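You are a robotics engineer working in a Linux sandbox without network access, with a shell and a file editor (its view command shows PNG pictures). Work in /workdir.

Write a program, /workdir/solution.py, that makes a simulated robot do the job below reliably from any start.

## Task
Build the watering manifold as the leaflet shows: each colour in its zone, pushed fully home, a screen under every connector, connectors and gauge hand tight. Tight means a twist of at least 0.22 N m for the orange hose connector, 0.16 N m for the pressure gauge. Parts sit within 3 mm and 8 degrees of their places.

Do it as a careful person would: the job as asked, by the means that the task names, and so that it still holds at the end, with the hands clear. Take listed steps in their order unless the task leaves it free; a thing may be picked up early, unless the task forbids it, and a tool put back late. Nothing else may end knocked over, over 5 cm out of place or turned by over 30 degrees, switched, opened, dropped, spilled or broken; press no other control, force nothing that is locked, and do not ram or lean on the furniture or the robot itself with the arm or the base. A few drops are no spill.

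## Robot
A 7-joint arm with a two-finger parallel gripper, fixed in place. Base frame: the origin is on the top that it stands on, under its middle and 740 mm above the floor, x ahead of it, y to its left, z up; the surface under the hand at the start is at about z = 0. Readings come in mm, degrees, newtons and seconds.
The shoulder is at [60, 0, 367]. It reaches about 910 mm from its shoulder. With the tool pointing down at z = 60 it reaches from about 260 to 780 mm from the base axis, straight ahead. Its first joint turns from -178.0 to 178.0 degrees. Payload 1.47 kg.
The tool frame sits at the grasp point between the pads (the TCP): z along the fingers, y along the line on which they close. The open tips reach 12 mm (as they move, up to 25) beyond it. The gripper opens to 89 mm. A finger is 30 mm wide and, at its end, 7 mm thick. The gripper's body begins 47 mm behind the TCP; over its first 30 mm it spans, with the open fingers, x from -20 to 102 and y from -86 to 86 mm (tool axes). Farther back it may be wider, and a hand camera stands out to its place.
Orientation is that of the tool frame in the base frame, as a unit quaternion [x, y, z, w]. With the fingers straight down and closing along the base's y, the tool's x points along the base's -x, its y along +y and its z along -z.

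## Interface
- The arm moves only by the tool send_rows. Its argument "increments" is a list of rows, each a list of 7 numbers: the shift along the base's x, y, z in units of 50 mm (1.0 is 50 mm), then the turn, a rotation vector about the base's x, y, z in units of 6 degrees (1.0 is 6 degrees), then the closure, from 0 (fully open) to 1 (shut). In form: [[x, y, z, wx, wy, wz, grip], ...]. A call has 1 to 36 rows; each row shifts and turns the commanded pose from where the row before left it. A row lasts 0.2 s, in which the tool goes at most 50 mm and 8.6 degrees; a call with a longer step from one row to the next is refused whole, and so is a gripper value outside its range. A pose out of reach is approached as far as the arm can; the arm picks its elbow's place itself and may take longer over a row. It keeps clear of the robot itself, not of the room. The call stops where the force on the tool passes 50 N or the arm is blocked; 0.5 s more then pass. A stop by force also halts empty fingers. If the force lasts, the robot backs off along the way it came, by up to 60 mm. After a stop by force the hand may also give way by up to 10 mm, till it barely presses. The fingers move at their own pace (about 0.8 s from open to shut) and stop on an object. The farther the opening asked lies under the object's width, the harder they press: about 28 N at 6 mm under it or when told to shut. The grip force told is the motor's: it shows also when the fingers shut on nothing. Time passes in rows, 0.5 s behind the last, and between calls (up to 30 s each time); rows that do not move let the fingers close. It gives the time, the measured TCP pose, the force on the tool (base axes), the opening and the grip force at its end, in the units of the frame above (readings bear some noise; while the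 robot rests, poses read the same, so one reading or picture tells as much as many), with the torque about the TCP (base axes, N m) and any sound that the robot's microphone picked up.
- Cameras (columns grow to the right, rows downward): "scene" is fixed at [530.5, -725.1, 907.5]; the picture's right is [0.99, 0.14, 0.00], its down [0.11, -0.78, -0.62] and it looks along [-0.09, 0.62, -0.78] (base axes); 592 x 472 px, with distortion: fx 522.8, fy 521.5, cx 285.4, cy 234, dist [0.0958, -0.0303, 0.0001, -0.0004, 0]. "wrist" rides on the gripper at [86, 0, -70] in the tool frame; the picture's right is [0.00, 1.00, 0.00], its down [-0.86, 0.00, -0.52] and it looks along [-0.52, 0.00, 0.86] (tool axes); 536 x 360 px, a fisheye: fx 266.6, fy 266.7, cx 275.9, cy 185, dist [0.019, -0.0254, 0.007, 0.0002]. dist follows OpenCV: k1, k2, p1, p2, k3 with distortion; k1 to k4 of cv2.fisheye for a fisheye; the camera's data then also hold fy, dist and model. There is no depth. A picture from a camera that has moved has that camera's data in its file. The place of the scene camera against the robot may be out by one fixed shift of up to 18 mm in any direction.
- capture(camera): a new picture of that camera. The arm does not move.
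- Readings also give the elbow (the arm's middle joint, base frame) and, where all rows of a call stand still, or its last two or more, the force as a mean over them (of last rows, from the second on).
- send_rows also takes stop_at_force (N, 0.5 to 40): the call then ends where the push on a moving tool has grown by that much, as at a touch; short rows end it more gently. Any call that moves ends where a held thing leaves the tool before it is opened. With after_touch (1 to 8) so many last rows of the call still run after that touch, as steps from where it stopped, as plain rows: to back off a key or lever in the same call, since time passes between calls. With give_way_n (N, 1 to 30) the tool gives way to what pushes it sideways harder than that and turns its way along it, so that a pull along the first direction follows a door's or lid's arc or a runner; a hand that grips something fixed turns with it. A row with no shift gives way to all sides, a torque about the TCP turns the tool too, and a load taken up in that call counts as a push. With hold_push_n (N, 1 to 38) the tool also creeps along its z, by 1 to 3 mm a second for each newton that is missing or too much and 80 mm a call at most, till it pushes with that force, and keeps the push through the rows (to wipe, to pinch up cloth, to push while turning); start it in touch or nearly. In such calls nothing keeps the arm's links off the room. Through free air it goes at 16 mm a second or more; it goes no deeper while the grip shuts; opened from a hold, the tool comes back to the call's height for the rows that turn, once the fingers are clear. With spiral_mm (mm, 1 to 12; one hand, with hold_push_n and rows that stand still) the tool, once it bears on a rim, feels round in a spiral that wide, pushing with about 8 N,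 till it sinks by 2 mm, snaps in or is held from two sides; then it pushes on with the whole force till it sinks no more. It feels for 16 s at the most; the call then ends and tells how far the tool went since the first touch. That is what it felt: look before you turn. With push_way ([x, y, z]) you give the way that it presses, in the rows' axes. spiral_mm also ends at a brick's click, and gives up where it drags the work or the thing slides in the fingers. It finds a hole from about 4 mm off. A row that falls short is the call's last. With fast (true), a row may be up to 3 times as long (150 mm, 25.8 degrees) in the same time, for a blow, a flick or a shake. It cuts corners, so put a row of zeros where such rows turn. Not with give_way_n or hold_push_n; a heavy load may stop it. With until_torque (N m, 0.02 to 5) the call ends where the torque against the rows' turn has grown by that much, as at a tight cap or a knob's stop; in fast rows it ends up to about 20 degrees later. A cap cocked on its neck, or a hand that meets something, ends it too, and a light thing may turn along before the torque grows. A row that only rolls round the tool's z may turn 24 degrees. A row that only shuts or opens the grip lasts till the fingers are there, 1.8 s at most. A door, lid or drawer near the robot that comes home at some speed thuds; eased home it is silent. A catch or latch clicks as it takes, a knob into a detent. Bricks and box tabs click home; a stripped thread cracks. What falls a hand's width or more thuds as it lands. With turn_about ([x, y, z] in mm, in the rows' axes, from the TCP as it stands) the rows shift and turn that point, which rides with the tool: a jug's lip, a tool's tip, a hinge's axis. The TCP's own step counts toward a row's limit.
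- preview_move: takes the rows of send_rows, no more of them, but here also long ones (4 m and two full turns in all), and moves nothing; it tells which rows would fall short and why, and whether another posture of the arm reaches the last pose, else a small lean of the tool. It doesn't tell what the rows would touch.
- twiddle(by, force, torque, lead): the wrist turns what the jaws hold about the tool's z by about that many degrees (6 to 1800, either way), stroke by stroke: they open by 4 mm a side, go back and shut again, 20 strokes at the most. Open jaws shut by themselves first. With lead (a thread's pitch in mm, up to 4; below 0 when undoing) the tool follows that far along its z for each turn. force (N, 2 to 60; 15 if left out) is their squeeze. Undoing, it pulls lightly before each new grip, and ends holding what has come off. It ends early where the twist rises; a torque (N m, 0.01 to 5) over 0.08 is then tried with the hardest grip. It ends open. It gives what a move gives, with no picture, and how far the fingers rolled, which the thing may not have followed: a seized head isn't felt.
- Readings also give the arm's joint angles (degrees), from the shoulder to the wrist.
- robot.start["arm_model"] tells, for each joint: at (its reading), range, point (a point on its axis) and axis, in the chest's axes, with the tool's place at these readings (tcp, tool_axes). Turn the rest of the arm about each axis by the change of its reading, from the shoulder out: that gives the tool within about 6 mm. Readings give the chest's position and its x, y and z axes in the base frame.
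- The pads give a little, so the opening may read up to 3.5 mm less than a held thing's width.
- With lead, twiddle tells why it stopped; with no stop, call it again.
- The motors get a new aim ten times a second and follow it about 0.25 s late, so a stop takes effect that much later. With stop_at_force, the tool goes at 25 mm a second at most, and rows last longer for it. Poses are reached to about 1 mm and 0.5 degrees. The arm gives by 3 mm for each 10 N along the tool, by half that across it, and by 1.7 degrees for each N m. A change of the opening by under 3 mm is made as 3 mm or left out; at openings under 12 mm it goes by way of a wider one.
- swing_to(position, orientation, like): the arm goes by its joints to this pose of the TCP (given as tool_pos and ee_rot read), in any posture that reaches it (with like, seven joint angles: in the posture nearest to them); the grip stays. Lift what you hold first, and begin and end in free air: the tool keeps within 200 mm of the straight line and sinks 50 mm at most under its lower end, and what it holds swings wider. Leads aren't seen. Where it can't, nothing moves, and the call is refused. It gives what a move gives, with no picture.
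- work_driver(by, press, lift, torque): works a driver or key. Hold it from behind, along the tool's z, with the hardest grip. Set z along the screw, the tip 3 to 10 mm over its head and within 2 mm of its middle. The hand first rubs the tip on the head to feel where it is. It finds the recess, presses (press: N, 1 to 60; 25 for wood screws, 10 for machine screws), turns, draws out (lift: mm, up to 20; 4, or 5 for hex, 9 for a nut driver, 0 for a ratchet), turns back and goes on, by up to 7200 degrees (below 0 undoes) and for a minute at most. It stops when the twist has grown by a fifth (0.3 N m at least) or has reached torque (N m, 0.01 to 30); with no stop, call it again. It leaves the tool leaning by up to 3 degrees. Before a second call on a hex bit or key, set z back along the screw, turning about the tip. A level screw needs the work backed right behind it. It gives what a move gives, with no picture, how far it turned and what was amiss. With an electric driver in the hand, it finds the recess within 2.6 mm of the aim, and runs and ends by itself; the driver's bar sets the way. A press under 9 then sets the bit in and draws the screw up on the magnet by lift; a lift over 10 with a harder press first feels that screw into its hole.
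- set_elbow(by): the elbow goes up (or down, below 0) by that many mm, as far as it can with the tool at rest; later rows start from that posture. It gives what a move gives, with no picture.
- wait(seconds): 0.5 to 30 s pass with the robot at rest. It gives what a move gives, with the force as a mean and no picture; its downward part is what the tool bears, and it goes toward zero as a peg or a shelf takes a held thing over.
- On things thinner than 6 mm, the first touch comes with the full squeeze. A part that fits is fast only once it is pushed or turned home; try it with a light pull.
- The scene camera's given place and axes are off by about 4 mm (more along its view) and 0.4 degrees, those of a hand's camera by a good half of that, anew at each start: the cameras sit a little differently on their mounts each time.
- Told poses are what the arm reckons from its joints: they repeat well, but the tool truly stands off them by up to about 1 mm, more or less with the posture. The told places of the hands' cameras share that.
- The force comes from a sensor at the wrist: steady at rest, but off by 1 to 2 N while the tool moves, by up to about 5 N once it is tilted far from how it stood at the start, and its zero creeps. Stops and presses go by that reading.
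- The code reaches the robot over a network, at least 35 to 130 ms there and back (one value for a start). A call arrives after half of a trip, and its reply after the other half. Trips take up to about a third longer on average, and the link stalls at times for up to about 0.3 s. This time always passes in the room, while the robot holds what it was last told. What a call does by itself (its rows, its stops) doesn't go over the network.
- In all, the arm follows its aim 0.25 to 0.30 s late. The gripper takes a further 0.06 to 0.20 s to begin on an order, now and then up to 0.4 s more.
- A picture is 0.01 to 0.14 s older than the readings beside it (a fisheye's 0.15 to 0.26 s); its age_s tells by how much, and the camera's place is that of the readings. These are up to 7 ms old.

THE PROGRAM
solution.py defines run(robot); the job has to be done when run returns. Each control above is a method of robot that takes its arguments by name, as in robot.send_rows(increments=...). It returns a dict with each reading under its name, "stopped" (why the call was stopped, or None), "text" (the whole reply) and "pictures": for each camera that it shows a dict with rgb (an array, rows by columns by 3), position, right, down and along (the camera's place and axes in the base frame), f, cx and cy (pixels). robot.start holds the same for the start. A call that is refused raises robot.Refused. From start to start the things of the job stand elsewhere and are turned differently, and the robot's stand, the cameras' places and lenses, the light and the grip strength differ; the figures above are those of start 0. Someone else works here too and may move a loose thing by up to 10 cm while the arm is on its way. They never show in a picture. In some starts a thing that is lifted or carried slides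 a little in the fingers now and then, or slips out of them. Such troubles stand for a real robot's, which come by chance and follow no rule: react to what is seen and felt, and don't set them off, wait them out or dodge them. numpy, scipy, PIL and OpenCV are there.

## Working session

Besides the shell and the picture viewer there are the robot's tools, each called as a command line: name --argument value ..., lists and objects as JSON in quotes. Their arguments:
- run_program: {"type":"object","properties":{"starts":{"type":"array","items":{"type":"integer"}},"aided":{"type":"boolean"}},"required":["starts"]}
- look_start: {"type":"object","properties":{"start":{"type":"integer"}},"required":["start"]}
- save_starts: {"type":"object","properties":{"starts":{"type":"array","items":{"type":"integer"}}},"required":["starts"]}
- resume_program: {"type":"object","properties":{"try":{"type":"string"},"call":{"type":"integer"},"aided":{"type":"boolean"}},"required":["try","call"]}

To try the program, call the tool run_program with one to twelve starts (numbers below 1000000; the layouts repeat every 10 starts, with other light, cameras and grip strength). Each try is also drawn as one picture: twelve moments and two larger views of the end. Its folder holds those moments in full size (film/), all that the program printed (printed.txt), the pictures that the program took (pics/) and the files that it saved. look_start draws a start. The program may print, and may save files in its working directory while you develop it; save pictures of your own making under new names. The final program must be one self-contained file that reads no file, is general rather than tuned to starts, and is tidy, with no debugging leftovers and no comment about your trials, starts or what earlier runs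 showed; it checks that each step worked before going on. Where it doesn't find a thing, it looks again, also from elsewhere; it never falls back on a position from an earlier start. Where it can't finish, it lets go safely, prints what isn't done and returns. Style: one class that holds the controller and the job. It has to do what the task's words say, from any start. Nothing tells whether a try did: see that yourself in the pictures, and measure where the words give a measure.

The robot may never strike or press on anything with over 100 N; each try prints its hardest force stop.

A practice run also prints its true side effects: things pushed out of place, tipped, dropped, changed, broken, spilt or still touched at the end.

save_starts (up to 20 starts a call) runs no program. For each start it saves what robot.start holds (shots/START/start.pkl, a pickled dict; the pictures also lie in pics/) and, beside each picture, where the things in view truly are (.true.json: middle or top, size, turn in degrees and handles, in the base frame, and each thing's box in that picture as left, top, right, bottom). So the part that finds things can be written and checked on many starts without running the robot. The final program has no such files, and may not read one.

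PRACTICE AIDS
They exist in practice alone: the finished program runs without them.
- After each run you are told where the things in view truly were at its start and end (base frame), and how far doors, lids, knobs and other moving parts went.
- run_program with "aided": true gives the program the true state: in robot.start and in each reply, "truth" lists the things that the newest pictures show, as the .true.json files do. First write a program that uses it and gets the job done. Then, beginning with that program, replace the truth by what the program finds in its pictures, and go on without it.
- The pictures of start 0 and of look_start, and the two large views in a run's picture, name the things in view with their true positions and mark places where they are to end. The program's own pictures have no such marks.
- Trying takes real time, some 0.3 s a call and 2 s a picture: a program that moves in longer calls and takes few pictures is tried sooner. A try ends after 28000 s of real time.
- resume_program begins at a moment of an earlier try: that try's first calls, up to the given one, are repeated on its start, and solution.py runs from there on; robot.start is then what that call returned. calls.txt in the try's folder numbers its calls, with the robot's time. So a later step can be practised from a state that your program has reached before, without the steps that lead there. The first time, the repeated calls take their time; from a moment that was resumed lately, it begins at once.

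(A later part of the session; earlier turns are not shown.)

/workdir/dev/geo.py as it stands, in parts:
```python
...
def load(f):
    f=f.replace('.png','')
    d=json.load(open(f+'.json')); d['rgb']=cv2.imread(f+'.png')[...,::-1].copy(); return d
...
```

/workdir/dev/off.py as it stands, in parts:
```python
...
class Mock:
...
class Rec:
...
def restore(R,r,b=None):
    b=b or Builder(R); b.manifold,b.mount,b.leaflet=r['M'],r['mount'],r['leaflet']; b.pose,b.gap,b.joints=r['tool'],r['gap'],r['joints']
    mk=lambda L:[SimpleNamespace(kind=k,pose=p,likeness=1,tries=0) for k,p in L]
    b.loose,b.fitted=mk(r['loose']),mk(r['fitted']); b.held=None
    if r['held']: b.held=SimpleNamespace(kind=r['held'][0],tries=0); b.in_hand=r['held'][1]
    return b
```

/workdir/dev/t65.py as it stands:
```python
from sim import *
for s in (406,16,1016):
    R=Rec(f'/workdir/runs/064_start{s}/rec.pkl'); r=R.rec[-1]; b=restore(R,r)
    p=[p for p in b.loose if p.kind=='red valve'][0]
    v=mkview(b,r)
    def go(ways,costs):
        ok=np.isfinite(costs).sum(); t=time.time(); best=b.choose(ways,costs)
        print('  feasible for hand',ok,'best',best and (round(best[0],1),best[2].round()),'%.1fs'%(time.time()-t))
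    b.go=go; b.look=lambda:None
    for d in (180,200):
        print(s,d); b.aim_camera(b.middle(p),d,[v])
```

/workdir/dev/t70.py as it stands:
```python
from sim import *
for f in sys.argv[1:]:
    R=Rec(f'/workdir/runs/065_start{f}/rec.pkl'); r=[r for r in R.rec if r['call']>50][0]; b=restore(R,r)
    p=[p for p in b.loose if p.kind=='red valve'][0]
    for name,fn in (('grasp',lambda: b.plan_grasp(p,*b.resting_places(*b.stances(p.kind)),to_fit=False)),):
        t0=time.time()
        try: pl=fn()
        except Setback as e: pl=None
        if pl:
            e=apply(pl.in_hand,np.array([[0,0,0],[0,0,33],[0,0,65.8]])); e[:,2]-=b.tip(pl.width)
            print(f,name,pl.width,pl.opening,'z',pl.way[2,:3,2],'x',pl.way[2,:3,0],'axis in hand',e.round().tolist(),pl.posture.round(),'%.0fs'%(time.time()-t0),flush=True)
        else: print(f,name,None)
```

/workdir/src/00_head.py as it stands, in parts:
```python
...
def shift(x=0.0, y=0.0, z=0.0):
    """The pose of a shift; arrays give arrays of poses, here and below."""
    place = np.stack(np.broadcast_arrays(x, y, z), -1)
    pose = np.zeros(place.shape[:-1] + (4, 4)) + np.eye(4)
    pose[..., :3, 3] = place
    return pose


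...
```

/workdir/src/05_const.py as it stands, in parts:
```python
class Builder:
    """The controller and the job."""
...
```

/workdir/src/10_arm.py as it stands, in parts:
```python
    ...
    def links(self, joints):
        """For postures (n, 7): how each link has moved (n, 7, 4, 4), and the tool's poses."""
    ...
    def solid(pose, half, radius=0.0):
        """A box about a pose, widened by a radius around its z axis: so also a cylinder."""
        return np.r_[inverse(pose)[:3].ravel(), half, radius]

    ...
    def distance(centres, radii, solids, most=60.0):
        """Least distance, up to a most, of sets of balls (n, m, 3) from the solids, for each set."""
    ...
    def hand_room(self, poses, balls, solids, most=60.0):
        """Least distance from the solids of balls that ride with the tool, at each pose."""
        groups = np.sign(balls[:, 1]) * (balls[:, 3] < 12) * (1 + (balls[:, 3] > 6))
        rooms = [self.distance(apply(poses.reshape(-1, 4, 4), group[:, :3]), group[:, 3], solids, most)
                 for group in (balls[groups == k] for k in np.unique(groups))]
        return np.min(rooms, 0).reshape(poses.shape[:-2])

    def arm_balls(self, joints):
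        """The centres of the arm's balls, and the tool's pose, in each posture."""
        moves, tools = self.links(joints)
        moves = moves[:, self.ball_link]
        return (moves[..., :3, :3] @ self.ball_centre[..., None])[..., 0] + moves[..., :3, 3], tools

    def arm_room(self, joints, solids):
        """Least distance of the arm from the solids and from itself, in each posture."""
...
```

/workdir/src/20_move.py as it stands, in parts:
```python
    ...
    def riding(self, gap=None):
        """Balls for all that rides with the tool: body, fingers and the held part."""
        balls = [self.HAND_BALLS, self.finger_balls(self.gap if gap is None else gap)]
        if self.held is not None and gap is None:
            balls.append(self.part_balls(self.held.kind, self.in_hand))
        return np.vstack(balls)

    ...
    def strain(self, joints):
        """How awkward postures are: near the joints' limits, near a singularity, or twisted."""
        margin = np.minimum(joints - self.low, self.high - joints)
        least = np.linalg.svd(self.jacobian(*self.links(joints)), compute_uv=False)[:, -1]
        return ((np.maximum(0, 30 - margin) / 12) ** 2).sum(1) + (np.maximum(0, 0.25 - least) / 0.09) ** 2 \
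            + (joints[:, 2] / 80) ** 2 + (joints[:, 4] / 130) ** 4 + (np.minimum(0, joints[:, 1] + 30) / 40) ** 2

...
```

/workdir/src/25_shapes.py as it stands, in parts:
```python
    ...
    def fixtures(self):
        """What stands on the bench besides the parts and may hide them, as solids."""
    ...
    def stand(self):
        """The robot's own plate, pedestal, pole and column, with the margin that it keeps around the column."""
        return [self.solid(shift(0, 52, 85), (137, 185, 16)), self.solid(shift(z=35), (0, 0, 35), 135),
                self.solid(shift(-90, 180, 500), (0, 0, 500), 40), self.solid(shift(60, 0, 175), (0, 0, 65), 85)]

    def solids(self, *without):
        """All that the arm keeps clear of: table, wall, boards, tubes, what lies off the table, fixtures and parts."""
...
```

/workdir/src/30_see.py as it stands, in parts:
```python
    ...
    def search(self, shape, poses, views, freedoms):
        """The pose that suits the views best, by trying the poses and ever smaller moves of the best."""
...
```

run_program --starts '[406,16,1016,6,1026,1046]' --aided true

```text
start 406: the program ran to its end; ended at 204 s after 92 calls; force stops 0; side effects: none; picture: runs/068_start406/film.png
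truly, at the start (base frame, mm): filter screen middle [774.0, 96.0, 7.0], turned -157.0 degrees; filter screen middle [515.0, 378.0, 7.0], turned 61.0 degrees; filter screen middle [246.0, 334.0, 7.0], turned -55.0 degrees; white riser middle [409.0, 333.0, 11.0], turned -133.0 degrees; red shut-off valve middle [173.0, -63.0, 15.0], turned -176.0 degrees; orange hose connector middle [685.0, 149.0, 18.0], turned 75.0 degrees; grey riser middle [705.0, 225.0, 11.0], turned 91.0 degrees; blue shut-off valve middle [240.0, 156.0, 14.0], turned 16.0 degrees; orange hose connector middle [718.0, 16.0, 18.0], turned 7.0 degrees; purple riser middle [633.0, 335.0, 11.0], turned 54.0 degrees; green shut-off valve middle [252.0, 49.0, 14.0], turned -8.0 degrees; orange hose connector middle [320.0, 358.0, 18.0], turned 117.0 degrees; pressure gauge middle [403.0, 39.0, 20.0], turned 114.0 degrees; plywood screen holder middle [460.0, 233.0, 11.0], turned 180.0 degrees
truly, at the end (base frame, mm): filter screen middle [774.0, 96.0, 7.0], turned -157.0 degrees; filter screen middle [515.0, 378.0, 7.0], turned 61.0 degrees; filter screen middle [246.0, 334.0, 7.0], turned -55.0 degrees; white riser middle [409.0, 333.0, 11.0], turned -133.0 degrees; red shut-off valve middle [261.0, 449.0, 14.0], turned 99.0 degrees; orange hose connector middle [685.0, 149.0, 18.0], turned 75.0 degrees; grey riser middle [705.0, 225.0, 11.0], turned 91.0 degrees; blue shut-off valve middle [240.0, 156.0, 14.0], turned 16.0 degrees; orange hose connector middle [718.0, 16.0, 18.0], turned 7.0 degrees; purple riser middle [633.0, 335.0, 11.0], turned 54.0 degrees; green shut-off valve middle [252.0, 49.0, 14.0], turned -8.0 degrees; orange hose connector middle [320.0, 358.0, 18.0], turned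 117.0 degrees; pressure gauge middle [403.0, 39.0, 20.0], turned 114.0 degrees; plywood screen holder middle [460.0, 233.0, 11.0], turned 180.0 degrees; unfolded red t-shirt middle [-118.0, 383.0, 26.0], its own corners (two of the hem, then the upper outer ends) [[-141.0, 438.0, 6.0], [-94.0, 413.0, 2.0], [-152.0, 374.0, 1.0], [28.0, 385.0, 7.0]], the middle of its top edge [-80.0, 344.0, 2.0], 20% lying open
87 got red valve
calls 92 clock 203.7 cpu 109

start 16: the program ran to its end; ended at 213 s after 97 calls; force stops 0; side effects: none; picture: runs/068_start16/film.png
truly, at the start (base frame, mm): filter screen middle [774.0, 96.0, 7.0], turned -157.0 degrees; filter screen middle [515.0, 378.0, 7.0], turned 61.0 degrees; filter screen middle [246.0, 334.0, 7.0], turned -55.0 degrees; white riser middle [409.0, 333.0, 11.0], turned -133.0 degrees; red shut-off valve middle [173.0, -63.0, 15.0], turned -176.0 degrees; orange hose connector middle [685.0, 149.0, 18.0], turned 75.0 degrees; grey riser middle [705.0, 225.0, 11.0], turned 91.0 degrees; blue shut-off valve middle [240.0, 156.0, 14.0], turned 16.0 degrees; orange hose connector middle [718.0, 16.0, 18.0], turned 7.0 degrees; purple riser middle [633.0, 335.0, 11.0], turned 54.0 degrees; green shut-off valve middle [252.0, 49.0, 14.0], turned -8.0 degrees; orange hose connector middle [320.0, 358.0, 18.0], turned 117.0 degrees; pressure gauge middle [403.0, 39.0, 20.0], turned 114.0 degrees; manifold leaflet middle [460.0, -112.0, 131.0], turned 179.0 degrees; plywood screen holder middle [460.0, 233.0, 11.0], turned 180.0 degrees
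truly, at the end (base frame, mm): filter screen middle [774.0, 96.0, 7.0], turned -157.0 degrees; filter screen middle [515.0, 378.0, 7.0], turned 61.0 degrees; filter screen middle [246.0, 334.0, 7.0], turned -55.0 degrees; white riser middle [409.0, 333.0, 11.0], turned -133.0 degrees; red shut-off valve middle [266.0, 445.0, 14.0], turned 27.0 degrees; orange hose connector middle [685.0, 149.0, 18.0], turned 75.0 degrees; grey riser middle [705.0, 225.0, 11.0], turned 91.0 degrees; blue shut-off valve middle [240.0, 156.0, 14.0], turned 16.0 degrees; orange hose connector middle [718.0, 16.0, 18.0], turned 7.0 degrees; purple riser middle [633.0, 335.0, 11.0], turned 54.0 degrees; green shut-off valve middle [252.0, 49.0, 14.0], turned -8.0 degrees; orange hose connector middle [320.0, 358.0, 18.0], turned 117.0 degrees; pressure gauge middle [403.0, 39.0, 20.0], turned 114.0 degrees; plywood screen holder middle [460.0, 233.0, 11.0], turned 180.0 degrees; unfolded red t-shirt middle [-118.0, 383.0, 26.0], its own corners (two of the hem, then the upper outer ends) [[-141.0, 438.0, 6.0], [-94.0, 413.0, 2.0], [-152.0, 374.0, 1.0], [28.0, 385.0, 7.0]], the middle of its top edge [-80.0, 344.0, 2.0], 20% lying open
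92 got red valve
calls 97 clock 213.1 cpu 114

start 1016: the program ran to its end; ended at 187 s after 87 calls; force stops 0; side effects: none; picture: runs/068_start1016/film.png
truly, at the start (base frame, mm): filter screen middle [774.0, 96.0, 7.0], turned -157.0 degrees; filter screen middle [515.0, 378.0, 7.0], turned 61.0 degrees; filter screen middle [246.0, 334.0, 7.0], turned -55.0 degrees; white riser middle [409.0, 333.0, 11.0], turned -133.0 degrees; red shut-off valve middle [173.0, -63.0, 15.0], turned -176.0 degrees; orange hose connector middle [685.0, 149.0, 18.0], turned 75.0 degrees; grey riser middle [705.0, 225.0, 11.0], turned 91.0 degrees; blue shut-off valve middle [240.0, 156.0, 14.0], turned 16.0 degrees; orange hose connector middle [718.0, 16.0, 18.0], turned 7.0 degrees; purple riser middle [633.0, 335.0, 11.0], turned 54.0 degrees; green shut-off valve middle [252.0, 49.0, 14.0], turned -8.0 degrees; orange hose connector middle [320.0, 358.0, 18.0], turned 117.0 degrees; pressure gauge middle [403.0, 39.0, 20.0], turned 114.0 degrees; plywood screen holder middle [460.0, 233.0, 11.0], turned 180.0 degrees
truly, at the end (base frame, mm): filter screen middle [774.0, 96.0, 7.0], turned -157.0 degrees; filter screen middle [515.0, 378.0, 7.0], turned 61.0 degrees; filter screen middle [246.0, 334.0, 7.0], turned -55.0 degrees; white riser middle [409.0, 333.0, 11.0], turned -133.0 degrees; red shut-off valve middle [259.0, 437.0, 14.0], turned -81.0 degrees; orange hose connector middle [685.0, 149.0, 18.0], turned 75.0 degrees; grey riser middle [705.0, 225.0, 11.0], turned 91.0 degrees; blue shut-off valve middle [240.0, 156.0, 14.0], turned 16.0 degrees; orange hose connector middle [718.0, 16.0, 18.0], turned 7.0 degrees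; purple riser middle [633.0, 335.0, 11.0], turned 54.0 degrees; green shut-off valve middle [252.0, 49.0, 14.0], turned -8.0 degrees; orange hose connector middle [320.0, 358.0, 18.0], turned 117.0 degrees; pressure gauge middle [403.0, 39.0, 20.0], turned 114.0 degrees; plywood screen holder middle [460.0, 233.0, 11.0], turned 180.0 degrees; unfolded red t-shirt middle [-118.0, 383.0, 26.0], its own corners (two of the hem, then the upper outer ends) [[-141.0, 438.0, 6.0], [-94.0, 413.0, 2.0], [-152.0, 374.0, 1.0], [28.0, 385.0, 7.0]], the middle of its top edge [-80.0, 344.0, 2.0], 20% lying open
82 got red valve
calls 87 clock 187.4 cpu 97

start 6: the program ran to its end; ended at 230 s after 108 calls; force stops 0; side effects: none; picture: runs/068_start6/film.png
truly, at the start (base frame, mm): filter screen middle [774.0, 96.0, 7.0], turned -157.0 degrees; filter screen middle [515.0, 378.0, 7.0], turned 61.0 degrees; filter screen middle [246.0, 334.0, 7.0], turned -55.0 degrees; white riser middle [409.0, 333.0, 11.0], turned -133.0 degrees; red shut-off valve middle [173.0, -63.0, 15.0], turned -176.0 degrees; orange hose connector middle [685.0, 149.0, 18.0], turned 75.0 degrees; grey riser middle [705.0, 225.0, 11.0], turned 91.0 degrees; blue shut-off valve middle [240.0, 156.0, 14.0], turned 16.0 degrees; orange hose connector middle [718.0, 16.0, 18.0], turned 7.0 degrees; purple riser middle [633.0, 335.0, 11.0], turned 54.0 degrees; green shut-off valve middle [252.0, 49.0, 14.0], turned -8.0 degrees; orange hose connector middle [320.0, 358.0, 18.0], turned 117.0 degrees; pressure gauge middle [403.0, 39.0, 20.0], turned 114.0 degrees; manifold leaflet middle [460.0, -112.0, 131.0], turned 179.0 degrees
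truly, at the end (base frame, mm): filter screen middle [774.0, 96.0, 7.0], turned -157.0 degrees; filter screen middle [515.0, 378.0, 7.0], turned 61.0 degrees; filter screen middle [246.0, 334.0, 7.0], turned -55.0 degrees; white riser middle [409.0, 333.0, 11.0], turned -133.0 degrees; red shut-off valve middle [261.0, 436.0, 14.0], turned -81.0 degrees; orange hose connector middle [685.0, 149.0, 18.0], turned 75.0 degrees; grey riser middle [705.0, 225.0, 11.0], turned 91.0 degrees; blue shut-off valve middle [240.0, 156.0, 14.0], turned 16.0 degrees; orange hose connector middle [718.0, 16.0, 18.0], turned 7.0 degrees; purple riser middle [633.0, 335.0, 11.0], turned 54.0 degrees; green shut-off valve middle [252.0, 49.0, 14.0], turned -8.0 degrees; orange hose connector middle [320.0, 358.0, 18.0], turned 117.0 degrees; pressure gauge middle [403.0, 39.0, 20.0], turned 114.0 degrees; plywood screen holder middle [460.0, 233.0, 11.0], turned 180.0 degrees; unfolded red t-shirt middle [-118.0, 383.0, 26.0], its own corners (two of the hem, then the upper outer ends) [[-141.0, 438.0, 6.0], [-94.0, 413.0, 2.0], [-152.0, 374.0, 1.0], [28.0, 385.0, 7.0]], the middle of its top edge [-80.0, 344.0, 2.0], 20% lying open
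53 Setback: the arm would fall short of the red valve
103 got red valve
calls 108 clock 229.6 cpu 105

start 1026: the program ran to its end; ended at 216 s after 98 calls; force stops 0; side effects: none; picture: runs/068_start1026/film.png
truly, at the start (base frame, mm): filter screen middle [774.0, 96.0, 7.0], turned -157.0 degrees; filter screen middle [515.0, 378.0, 7.0], turned 61.0 degrees; filter screen middle [246.0, 334.0, 7.0], turned -55.0 degrees; white riser middle [409.0, 333.0, 11.0], turned -133.0 degrees; red shut-off valve middle [173.0, -63.0, 15.0], turned -176.0 degrees; orange hose connector middle [685.0, 149.0, 18.0], turned 75.0 degrees; grey riser middle [705.0, 225.0, 11.0], turned 91.0 degrees; blue shut-off valve middle [240.0, 156.0, 14.0], turned 16.0 degrees; orange hose connector middle [718.0, 16.0, 18.0], turned 7.0 degrees; purple riser middle [633.0, 335.0, 11.0], turned 54.0 degrees; green shut-off valve middle [252.0, 49.0, 14.0], turned -8.0 degrees; orange hose connector middle [320.0, 358.0, 18.0], turned 117.0 degrees; pressure gauge middle [403.0, 39.0, 20.0], turned 114.0 degrees; manifold leaflet middle [460.0, -112.0, 131.0], turned 179.0 degrees; plywood screen holder middle [460.0, 233.0, 11.0], turned 180.0 degrees
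truly, at the end (base frame, mm): filter screen middle [774.0, 96.0, 7.0], turned -157.0 degrees; filter screen middle [515.0, 378.0, 7.0], turned 61.0 degrees; filter screen middle [246.0, 334.0, 7.0], turned -55.0 degrees; white riser middle [409.0, 333.0, 11.0], turned -133.0 degrees; red shut-off valve middle [266.0, 445.0, 14.0], turned 27.0 degrees; orange hose connector middle [685.0, 149.0, 18.0], turned 75.0 degrees; grey riser middle [705.0, 225.0, 11.0], turned 91.0 degrees; blue shut-off valve middle [240.0, 156.0, 14.0], turned 16.0 degrees; orange hose connector middle [718.0, 16.0, 18.0], turned 7.0 degrees; purple riser middle [633.0, 335.0, 11.0], turned 54.0 degrees; green shut-off valve middle [252.0, 49.0, 14.0], turned -8.0 degrees; orange hose connector middle [320.0, 358.0, 18.0], turned 117.0 degrees; pressure gauge middle [403.0, 39.0, 20.0], turned 114.0 degrees; plywood screen holder middle [460.0, 233.0, 11.0], turned 180.0 degrees; unfolded red t-shirt middle [-118.0, 383.0, 26.0], its own corners (two of the hem, then the upper outer ends) [[-141.0, 438.0, 6.0], [-94.0, 413.0, 2.0], [-152.0, 374.0, 1.0], [28.0, 385.0, 7.0]], the middle of its top edge [-80.0, 344.0, 2.0], 20% lying open
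93 got red valve
calls 98 clock 215.7 cpu 111

start 1046: the program ran to its end; ended at 196 s after 94 calls; force stops 0; side effects: none; picture: runs/068_start1046/film.png
truly, at the start (base frame, mm): filter screen middle [774.0, 96.0, 7.0], turned -157.0 degrees; filter screen middle [515.0, 378.0, 7.0], turned 61.0 degrees; filter screen middle [246.0, 334.0, 7.0], turned -55.0 degrees; white riser middle [409.0, 333.0, 11.0], turned -133.0 degrees; red shut-off valve middle [173.0, -63.0, 15.0], turned -176.0 degrees; orange hose connector middle [685.0, 149.0, 18.0], turned 75.0 degrees; grey riser middle [705.0, 225.0, 11.0], turned 91.0 degrees; blue shut-off valve middle [240.0, 156.0, 14.0], turned 16.0 degrees; orange hose connector middle [718.0, 16.0, 18.0], turned 7.0 degrees; purple riser middle [633.0, 335.0, 11.0], turned 54.0 degrees; green shut-off valve middle [252.0, 49.0, 14.0], turned -8.0 degrees; orange hose connector middle [320.0, 358.0, 18.0], turned 117.0 degrees; pressure gauge middle [403.0, 39.0, 20.0], turned 114.0 degrees; plywood screen holder middle [460.0, 233.0, 11.0], turned 180.0 degrees
truly, at the end (base frame, mm): filter screen middle [774.0, 96.0, 7.0], turned -157.0 degrees; filter screen middle [515.0, 378.0, 7.0], turned 61.0 degrees; filter screen middle [246.0, 334.0, 7.0], turned -55.0 degrees; white riser middle [409.0, 333.0, 11.0], turned -133.0 degrees; red shut-off valve middle [266.0, 446.0, 14.0], turned 27.0 degrees; orange hose connector middle [685.0, 149.0, 18.0], turned 75.0 degrees; grey riser middle [705.0, 225.0, 11.0], turned 91.0 degrees; blue shut-off valve middle [240.0, 156.0, 14.0], turned 16.0 degrees; orange hose connector middle [718.0, 16.0, 18.0], turned 7.0 degrees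; purple riser middle [633.0, 335.0, 11.0], turned 54.0 degrees; green shut-off valve middle [252.0, 49.0, 14.0], turned -8.0 degrees; orange hose connector middle [320.0, 358.0, 18.0], turned 117.0 degrees; pressure gauge middle [403.0, 39.0, 20.0], turned 114.0 degrees; plywood screen holder middle [460.0, 233.0, 11.0], turned 180.0 degrees; unfolded red t-shirt middle [-118.0, 383.0, 26.0], its own corners (two of the hem, then the upper outer ends) [[-141.0, 438.0, 6.0], [-94.0, 413.0, 2.0], [-152.0, 374.0, 1.0], [28.0, 385.0, 7.0]], the middle of its top edge [-80.0, 344.0, 2.0], 20% lying open
60 Setback: stopped in row 5: the arm was blocked (forearm on something outside); the commanded pose is now the measured one
89 got red valve
calls 94 clock 196.0 cpu 102
```

```bash
cd /workdir && sed -n 4,24p runs/068_start1046/log.txt | cut -c1-330; grep -h -E "LEANT|SHORT|DEVIATES" runs/068_*/log.txt | cut -c1-330; cd dev; cat > t71.py <<'E'
from off import *
for s in (406,16,1016,6,1026,1046):
    R=Rec(f'/workdir/runs/068_start{s}/rec.pkl')
    for r in R.rec:
        if r['gap']<50 and r['tool'][0,3]<235 and r['tool'][1,3]<50:
            b=restore(R,r); arm=b.arm_balls(b.joints[None])[0][0]; lf=b.fixtures()[13:14]
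            d=[b.distance(arm[k][None,None],b.ball_radius[k],lf,99.)[0] for k in range(len(arm))]
            print(s,r['call'],b.joints.round(),'leaflet room',np.round(d[9:]),'hand',b.hand_room(b.pose[None],b.riding(),lf).round())
E
python t71.py
```

```text
  37   40.7  examine red valve
  45   82.4    -> red valve M[287.7 176.9  15.9] tilt 93 err [-1.1 -0.6 -0.6] truetilt 90 yaw -176.0
  45   82.4  plan_grasp red valve  
  45   82.4    -> None
  45   82.4  plan_grasp red valve  
  45   82.4    -> None
  45   82.4  plan_pinch red valve
  45   82.4  grasp red valve 
  56  128.2    . send {'stop_at_force': 4} [194.3, -14.6, 56.2] F [0.0, -2.0, 0.4] T [0.29, -0.02, -0.13] gap 34.0 j7 140.2  
  57  130.5    . send {'stop_at_force': 4} [184.9, -19.6, 36.6] F [-0.4, -1.9, 0.5] T [0.28, -0.07, -0.1] gap 34.0 j7 143.7  
  58  132.6    . send {'stop_at_force': 4} [184.8, -19.7, 34.8] F [-0.4, -1.9, 1.0] T [0.29, -0.11, -0.09] gap 34.0 j7 144.0  
  60  135.4    . send {} [188.3, -18.5, 68.2] F [-0.5, -1.8, 0.3] T [0.3, -0.1, -0.09] gap 25.5 j7 168.6  stopped in row 5: the arm was blocked (forearm on something outside); 
  60  135.4    LEANT send_rows [-41.9, 54.4, 60.0, 154.1, 113.0, -57.2, 168.6] 0.0], [0.0, 0.0, 1.0]] hardest press of base, trunk or arm so far: 72 N stops so far: 1 stopped in row 5: the arm was blocked (forearm on something outside); the commanded pose is now the measured one
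  60  138.5  !! Setback: stopped in row 5: the arm was blocked (forearm on something outside); the commanded pose is now the measured one
  60  138.5  set_down
  60  138.5    carry  
  66  149.7    . send {'stop_at_force': 3} [279.7, 404.4, 59.8] F [0.3, -0.8, -0.2] T [0.1, 0.05, 0.01] gap 25.5 j7 111.9  
  67  151.8    . send {'stop_at_force': 2} [279.6, 404.0, 46.7] F [0.4, -0.9, 0.3] T [0.16, 0.05, -0.01] gap 25.5 j7 111.5  stopped in row 15: the force on the tool changed by as much as was ask
  67  155.4    let_go 
  69  158.2  examine red valve
  76  165.7    -> red valve M[ 193.5 -329.8   15.6] tilt 90 err [-0.4  0.  -0. ] truetilt 90 yaw 31.0
  60  135.4    LEANT send_rows [-41.9, 54.4, 60.0, 154.1, 113.0, -57.2, 168.6] 0.0], [0.0, 0.0, 1.0]] hardest press of base, trunk or arm so far: 72 N stops so far: 1 stopped in row 5: the arm was blocked (forearm on something outside); the commanded pose is now the measured one
  53  106.7    SHORT row 1 (row 1: the arm would meet the robot's body; short by 4.0 mm and 0.0 degrees; no clear posture reaches the last pose from here; it does with the tool turned by [-1.0, 15.0, 0.0] degrees about the base axes)
406 55 [  55.   45.  -56.  143. -143.  -44.   47.] leaflet room [99. 99. 99. 99. 99. 76. 99. 99.] hand [30.]
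16 57 [-20.  30.  30. 144. 152. -39. 120.] leaflet room [99. 99. 99. 99. 99. 99. 99. 94.] hand [28.]
1016 49 [ 25.   3. -13. 166. -15.  43. -73.] leaflet room [99. 99. 99. 99. 99. 99. 99. 99.] hand [30.]
6 52 [ 12. -11. -23. 176. -14.  35. -90.] leaflet room [99. 99. 99. 99. 63. 99. 89. 71.] hand [14.]
6 59 [  1.  26.  30. 148. 144. -44.   6.] leaflet room [99. 99. 99. 99. 99. 99. 99. 99.] hand [33.]
6 65 [ 24.   4.   4. 161. -28.  55. -89.] leaflet room [99. 99. 99. 99. 99. 99. 99. 99.] hand [44.]
6 73 [ 31.  21.   6. 155. -31.  58. 142.] leaflet room [99. 99. 99. 99. 99. 99. 99. 99.] hand [37.]
1026 59 [-30.  33.  41. 145. 144. -42. 132.] leaflet room [99. 99. 99. 99. 99. 99. 99. 92.] hand [26.]
1046 54 [-14.  33.  33. 144. 146. -42. 135.] leaflet room [99. 99. 99. 99. 99. 99. 99. 99.] hand [32.]
```

```bash
cd /workdir/dev; cat > t72.py <<'E'
from off import *
R=Rec('/workdir/runs/068_start1046/rec.pkl'); r=[r for r in R.rec if r['call']==54][0]; b=restore(R,r)
print(b.low,b.high, R.start['arm_model']['range'])
for q in (r['joints'],np.array([-41.9, 54.4, 60.0, 154.1, 113.0, -57.2, 168.6])):
    arm=b.arm_balls(q[None])[0][0]; S=b.solids()
    for k in range(3,len(arm)):
        d=[b.distance(arm[k][None,None],b.ball_radius[k],[s],299.)[0] for s in S]; i=np.argmin(d)
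        print(k,b.ball_link[k]+1,arm[k].round(),round(d[i]),i-len(S),S[i][12:].round())
    print(b.arm_room(q[None],S), b.links(q[None])[1][0])
for q in ([-14,33,33,144,146,-42,135],[25,3,-13,166,-15,43,-73],[12,-11,-23,176,-14,35,-90],[55,45,-56,143,-143,-44,47]): print(q,b.strain(np.array([q],float)))
E
python t72.py; ls ../runs/068_start1046/film
```

```text
[-175. -116. -175.   -3. -175.  -62. -175.] [175. 118. 175. 181. 175. 178. 175.] [[-175.0, 175.0], [-116.0, 118.0], [-175.0, 175.0], [-3.0, 181.0], [-175.0, 175.0], [-95.0, 178.0], [-175.0, 175.0]]
3 2 [130.  49. 450.] 145 -1 [ 0.  0. 65. 85.]
4 2 [164.   5. 517.] 171 -105 [3000.  500. 3000.    0.]
5 3 [214. -24. 576.] 148 -105 [3000.  500. 3000.    0.]
6 4 [255.  -2. 593.] 174 -105 [3000.  500. 3000.    0.]
7 4 [276. -86. 566.] 89 -105 [3000.  500. 3000.    0.]
8 4 [345. -49. 506.] 123 -105 [3000.  500. 3000.    0.]
9 4 [339.  24. 510.] 203 -105 [3000.  500. 3000.    0.]
10 4 [342.  43. 453.] 215 -8 [212.   4. 150.   0.]
11 5 [341.  63. 406.] 202 -8 [212.   4. 150.   0.]
12 5 [304. 121. 350.] 175 -1 [ 0.  0. 65. 85.]
13 5 [316. 135. 282.] 157 -1 [ 0.  0. 65. 85.]
14 5 [363.  94. 270.] 148 -17 [ 0.  0. 36. 18.]
15 6 [312.  50. 308.] 133 -1 [ 0.  0. 65. 85.]
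16 6 [290.  38. 262.] 104 -1 [ 0.  0. 65. 85.]
[60.] [[ -0.14   0.9   -0.41 209.09]
 [  0.97   0.05  -0.22  -5.81]
 [ -0.18  -0.43  -0.88  87.24]
 [  0.     0.     0.     1.  ]]
3 2 [164.  -6. 425.] 121 -1 [ 0.  0. 65. 85.]
4 2 [189. -75. 472.] 91 -105 [3000.  500. 3000.    0.]
5 3 [ 233. -129.  514.] 43 -105 [3000.  500. 3000.    0.]
6 4 [ 279. -121.  530.] 56 -105 [3000.  500. 3000.    0.]
7 4 [ 283. -185.  467.] -10 -105 [3000.  500. 3000.    0.]
8 4 [ 334. -124.  409.] 47 -105 [3000.  500. 3000.    0.]
9 4 [337. -59. 443.] 120 -105 [3000.  500. 3000.    0.]
10 4 [325. -18. 401.] 134 -8 [212.   4. 150.   0.]
11 5 [311.  17. 368.] 142 -8 [212.   4. 150.   0.]
12 5 [247.  71. 339.] 110 -1 [ 0.  0. 65. 85.]
13 5 [244. 118. 286.] 89 -1 [ 0.  0. 65. 85.]
14 5 [302. 110. 262.] 130 -1 [ 0.  0. 65. 85.]
15 6 [287.  40. 290.] 102 -1 [ 0.  0. 65. 85.]
16 6 [266.  27. 243.] 77 -1 [ 0.  0. 65. 85.]
[-10.12] [[ -0.16   0.9   -0.4  188.14]
 [  0.97   0.07  -0.23 -18.61]
 [ -0.18  -0.42  -0.89  68.13]
 [  0.     0.     0.     1.  ]]
[-14, 33, 33, 144, 146, -42, 135] [2.46]
[25, 3, -13, 166, -15, 43, -73] [1.59]
[12, -11, -23, 176, -14, 35, -90] [4.42]
[55, 45, -56, 143, -143, -44, 47] [2.95]
00_0s.png
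01_5s.png
02_19s.png
03_25s.png
04_36s.png
05_79s.png
06_121s.png
07_135s.png
08_155s.png
09_165s.png
10_184s.png
11_196s.png
```

View /workdir/runs/068_start1046/film.png

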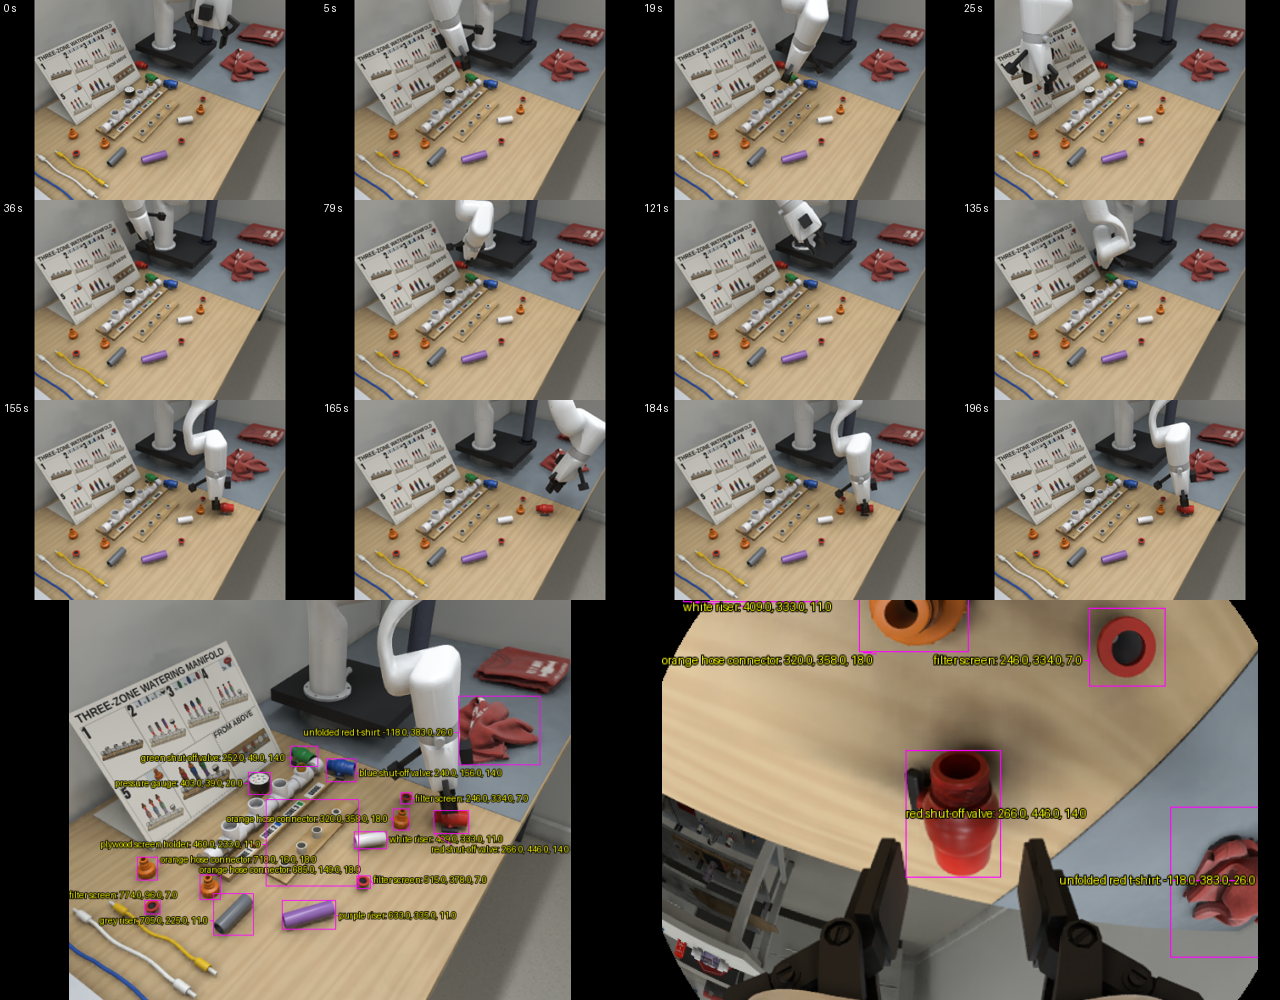

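```bash
cd /workdir && cat > solution.py <<'E'
import numpy as np
from scipy.spatial.transform import Rotation
def run(robot):
    s=robot.start; R=Rotation.from_quat(s['ee_rot']).as_matrix(); print(s['tool_pos'],s['ee_rot'],s['joint angles'],s['finger_gap'])
    for h in (15,30,45,55,65,80): print(h,robot.preview_move(increments=[[0,0,h/50,0,0,0,1]])['text'][:130])
    for k in range(8):
        r=robot.send_rows(increments=[[0,0,0.1,0,0,0,1]]); print(r['tool_pos'],r['joint angles'],r['stopped'])
    r=robot.send_rows(increments=[[0.16,0,0,0,0,0,1]]); print(r['tool_pos'],r['joint angles'],r['stopped'])
    for k in range(2):
        r=robot.send_rows(increments=[[0,0,0.2,0,0,0,1]]); print(r['tool_pos'],r['joint angles'],r['stopped'])
E
cd dev; export OMP_NUM_THREADS=1 OPENBLAS_NUM_THREADS=1; sed -i 's/(0, 0, 65), 85)\]/(0, 0, 65), 95)]/' ../src/25_shapes.py; sed -i "s/to_fit=False)),)/to_fit=False)),('pinch',lambda:b.plan_pinch(p)))/" t70.py; python t65.py;  python t70.py 16 406 1016 6 > a.txt & python t70.py 1006 1026 1036 1046; wait; cat a.txt
```

```text
406 180
  feasible for hand 79 best (np.float64(10.5), array([ 60.,  11., -33., 157., -16.,  53., 158.])) 0.1s
406 200
  feasible for hand 106 best (np.float64(9.8), array([ 34.,  -3., -25., 152., -15.,  67., 137.])) 0.1s
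16 180
  feasible for hand 80 best (np.float64(10.0), array([ 90.,  18., -60., 158.,  -3.,  52., 147.])) 0.1s
16 200
  feasible for hand 106 best (np.float64(9.7), array([ 13.,  -3.,  -4., 152., -14.,  67., 135.])) 0.1s
1016 180
  feasible for hand 79 best (np.float64(10.8), array([ 58.,  10., -31., 157., -16.,  54., 159.])) 0.1s
1016 200
  feasible for hand 106 best (np.float64(9.9), array([  7.,  -3.,   2., 152., -14.,  67., 135.])) 0.1s
1006 grasp None
1006 pinch 26.0 34.0 z [-0.51 -0.23 -0.83] x [-0.18  0.97 -0.16] axis in hand [[-68.0, -1.0, 10.0], [-36.0, -0.0, 4.0], [-3.0, 0.0, -2.0]] [ -4.   6.  11. 162. -15.  45. -77.] 19s
1026 grasp None
1026 pinch 26.0 34.0 z [-0.52 -0.27 -0.81] x [-0.2   0.96 -0.2 ] axis in hand [[-68.0, -0.0, 14.0], [-36.0, -0.0, 6.0], [-4.0, 0.0, -2.0]] [ -5.   8.  14. 161. -17.  47. -73.] 22s
1036 grasp None
1036 pinch 26.0 34.0 z [-0.56 -0.22 -0.8 ] x [-0.16  0.98 -0.15] axis in hand [[-70.0, 0.0, 8.0], [-37.0, 0.0, 3.0], [-5.0, -0.0, -2.0]] [ -3.  10.   9. 159. -14.  48. -77.] 26s
1046 grasp None
1046 pinch 26.0 34.0 z [-0.53 -0.23 -0.82] x [-0.17  0.97 -0.16] axis in hand [[-69.0, 0.0, 11.0], [-37.0, 0.0, 4.0], [-4.0, -0.0, -2.0]] [  5.   7.   2. 161. -13.  46. -78.] 29s
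16 grasp None
16 pinch 26.0 34.0 z [-0.55 -0.27 -0.79] x [-0.22  0.96 -0.17] axis in hand [[-69.0, -2.0, 12.0], [-36.0, -1.0, 5.0], [-4.0, 0.0, -2.0]] [ -4.  10.  12. 159. -16.  49. -75.] 25s
406 grasp None
406 pinch 26.0 34.0 z [-0.53 -0.21 -0.82] x [-0.17  0.97 -0.15] axis in hand [[-70.0, -1.0, 9.0], [-38.0, -0.0, 3.0], [-5.0, 0.0, -2.0]] [ 11.   8.  -4. 161. -11.  46. -80.] 23s
1016 grasp None
1016 pinch 26.0 34.0 z [-0.55 -0.24 -0.8 ] x [-0.22  0.97 -0.14] axis in hand [[-69.0, -1.0, 13.0], [-37.0, -1.0, 5.0], [-5.0, 0.0, -2.0]] [ -4.   9.  12. 159. -15.  49. -78.] 25s
6 grasp None
6 pinch 26.0 34.0 z [-0.51 -0.2  -0.83] x [-0.14  0.98 -0.14] axis in hand [[-70.0, 1.0, 8.0], [-37.0, 0.0, 3.0], [-5.0, -0.0, -2.0]] [ 18.   6. -11. 163. -10.  44. -80.] 23s
```

resume_program --try "068_start1046" --call 59

```text
start 1046: the program ran to its end; ended at 145 s after 17 calls; force stops 0; side effects: mf valve0 is still touched; picture: runs/069_start1046/film.png
truly, at the start (base frame, mm): filter screen middle [774.0, 96.0, 7.0], turned -157.0 degrees; filter screen middle [515.0, 378.0, 7.0], turned 61.0 degrees; filter screen middle [246.0, 334.0, 7.0], turned -55.0 degrees; white riser middle [409.0, 333.0, 11.0], turned -133.0 degrees; red shut-off valve middle [173.0, -63.0, 15.0], turned -176.0 degrees; orange hose connector middle [685.0, 149.0, 18.0], turned 75.0 degrees; grey riser middle [705.0, 225.0, 11.0], turned 91.0 degrees; blue shut-off valve middle [240.0, 156.0, 14.0], turned 16.0 degrees; orange hose connector middle [718.0, 16.0, 18.0], turned 7.0 degrees; purple riser middle [633.0, 335.0, 11.0], turned 54.0 degrees; green shut-off valve middle [252.0, 49.0, 14.0], turned -8.0 degrees; orange hose connector middle [320.0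, 358.0, 18.0], turned 117.0 degrees; pressure gauge middle [403.0, 39.0, 20.0], turned 114.0 degrees; plywood screen holder middle [460.0, 233.0, 11.0], turned 180.0 degrees
truly, at the end (base frame, mm): filter screen middle [774.0, 96.0, 7.0], turned -157.0 degrees; filter screen middle [515.0, 378.0, 7.0], turned 61.0 degrees; filter screen middle [246.0, 334.0, 7.0], turned -55.0 degrees; white riser middle [409.0, 333.0, 11.0], turned -133.0 degrees; red shut-off valve middle [180.0, -63.0, 75.0], turned -176.0 degrees; orange hose connector middle [685.0, 149.0, 18.0], turned 75.0 degrees; grey riser middle [705.0, 225.0, 11.0], turned 91.0 degrees; blue shut-off valve middle [240.0, 156.0, 14.0], turned 16.0 degrees; orange hose connector middle [718.0, 16.0, 18.0], turned 7.0 degrees; purple riser middle [633.0, 335.0, 11.0], turned 54.0 degrees; green shut-off valve middle [252.0, 49.0, 14.0], turned -8.0 degrees; orange hose connector middle [320.0, 358.0, 18.0], turned 117.0 degrees; pressure gauge middle [403.0, 39.0, 20.0], turned 114.0 degrees; manifold leaflet middle [460.0, -112.0, 131.0], turned 179.0 degrees; plywood screen holder middle [460.0, 233.0, 11.0], turned 180.0 degrees
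[183.9, -20.4, 34.6] [0.65, 0.721, -0.227, -0.08] [-6.0, 40.6, 23.7, 146.5, 137.0, -31.4, 144.1] 25.5
15 every row is in reach
30 every row is in reach
45 would fall short: row 1 (row 1: the arm would meet the robot's body; short by 14.0 mm and 0.0 degrees; another posture of the arm 
55 every row is in reach
65 every row is in reach
80 every row is in reach
[183.7, -20.3, 40.0] [-6.9, 39.6, 24.5, 146.9, 137.8, -32.0, 143.2] None
[183.8, -20.2, 44.7] [-7.6, 38.7, 25.2, 147.2, 138.5, -32.6, 142.5] None
[183.9, -20.2, 49.3] [-8.3, 37.8, 25.8, 147.5, 139.2, -33.2, 141.7] None
[184.2, -19.8, 54.7] [-9.2, 36.8, 26.6, 147.8, 140.1, -33.9, 140.8] None
[183.8, -19.7, 60.0] [-10.0, 35.8, 27.4, 148.1, 140.9, -34.5, 139.9] None
[183.8, -19.8, 65.0] [-10.8, 34.7, 28.1, 148.4, 141.8, -35.2, 139.0] None
[183.6, -19.7, 69.9] [-11.5, 33.8, 28.8, 148.6, 142.6, -35.8, 138.1] None
[183.7, -19.7, 74.8] [-12.3, 32.8, 29.5, 148.9, 143.4, -36.4, 137.3] None
[191.5, -19.8, 74.4] [-12.7, 33.6, 29.4, 147.2, 143.4, -37.4, 136.4] None
[191.7, -19.9, 85.2] [-14.3, 31.4, 30.8, 147.7, 145.2, -38.7, 134.5] None
[191.7, -19.7, 94.4] [-15.7, 29.6, 32.1, 148.0, 146.8, -39.9, 132.7] None
```

```bash
cd /workdir/dev && export OMP_NUM_THREADS=1 OPENBLAS_NUM_THREADS=1 && cat > t73.py <<'E'
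from off import *
import re
D=pickle.load(open('/workdir/runs/067_start16/pv.pkl','rb')); b=Builder(Mock(6)); b.gap=35.6; balls=b.riding()
Q=[]
for P,d,t in D:
    m=re.search(r"\(row 4: the arm would meet the robot's body; short by ([\d.]+) mm and ([\d.]+)",t)
    if m: Q.append(shift(*d*(70-float(m[1])))@P)
Q=np.array(Q); st=b.stand(); plate=b.hand_room(Q,balls,st[:2]); Q=Q[plate>6]; print(len(Q))
res=[]
for R2 in range(70,104,3):
    for h in range(104,150,4):
        for R1 in (55,60,65,70,80):
            d=b.hand_room(Q,balls,[b.solid(shift(60,0,(h+100)/2),(0,0,(h-100)/2),R2),b.solid(shift(60,0,175),(0,0,65),R1)]+st[:2])
            res.append((np.mean(np.minimum(np.abs(d-3)*np.where(d<3,2,1),12)),R2,h,R1,np.percentile(d,(0,5,25,50,75,95)).round()))
for r in sorted(res,key=lambda r:r[0])[:8]: print(r)
E
python t73.py; python - <<'E'
import cv2
im=cv2.imread('/workdir/runs/068_start1046/film/11_196s.png'); print(im.shape); cv2.imwrite('/workdir/v/base.png',cv2.resize(im[0:200,220:480],None,fx=4,fy=4,interpolation=cv2.INTER_CUBIC))
E
```

```text
156
(np.float64(5.714637487362593), 85, 124, 60, array([-10.,  -5.,   1.,   5.,   8.,  16.]))
(np.float64(5.74120089946649), 82, 124, 60, array([-7., -3.,  2.,  6., 10., 19.]))
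(np.float64(5.751173563492604), 82, 128, 60, array([-8., -5.,  1.,  5.,  9., 18.]))
(np.float64(5.80590680318001), 82, 128, 55, array([-8., -5.,  3.,  7., 10., 18.]))
(np.float64(5.829633639408992), 85, 124, 55, array([-10.,  -5.,   2.,   6.,  10.,  16.]))
(np.float64(5.836396859242366), 85, 116, 60, array([-8., -3.,  2.,  6., 10., 18.]))
(np.float64(5.852260308387952), 85, 120, 60, array([-9., -4.,  1.,  5.,  9., 17.]))
(np.float64(5.888528579320663), 82, 124, 55, array([-7., -3.,  4.,  7., 10., 19.]))
(400, 640, 3)
```

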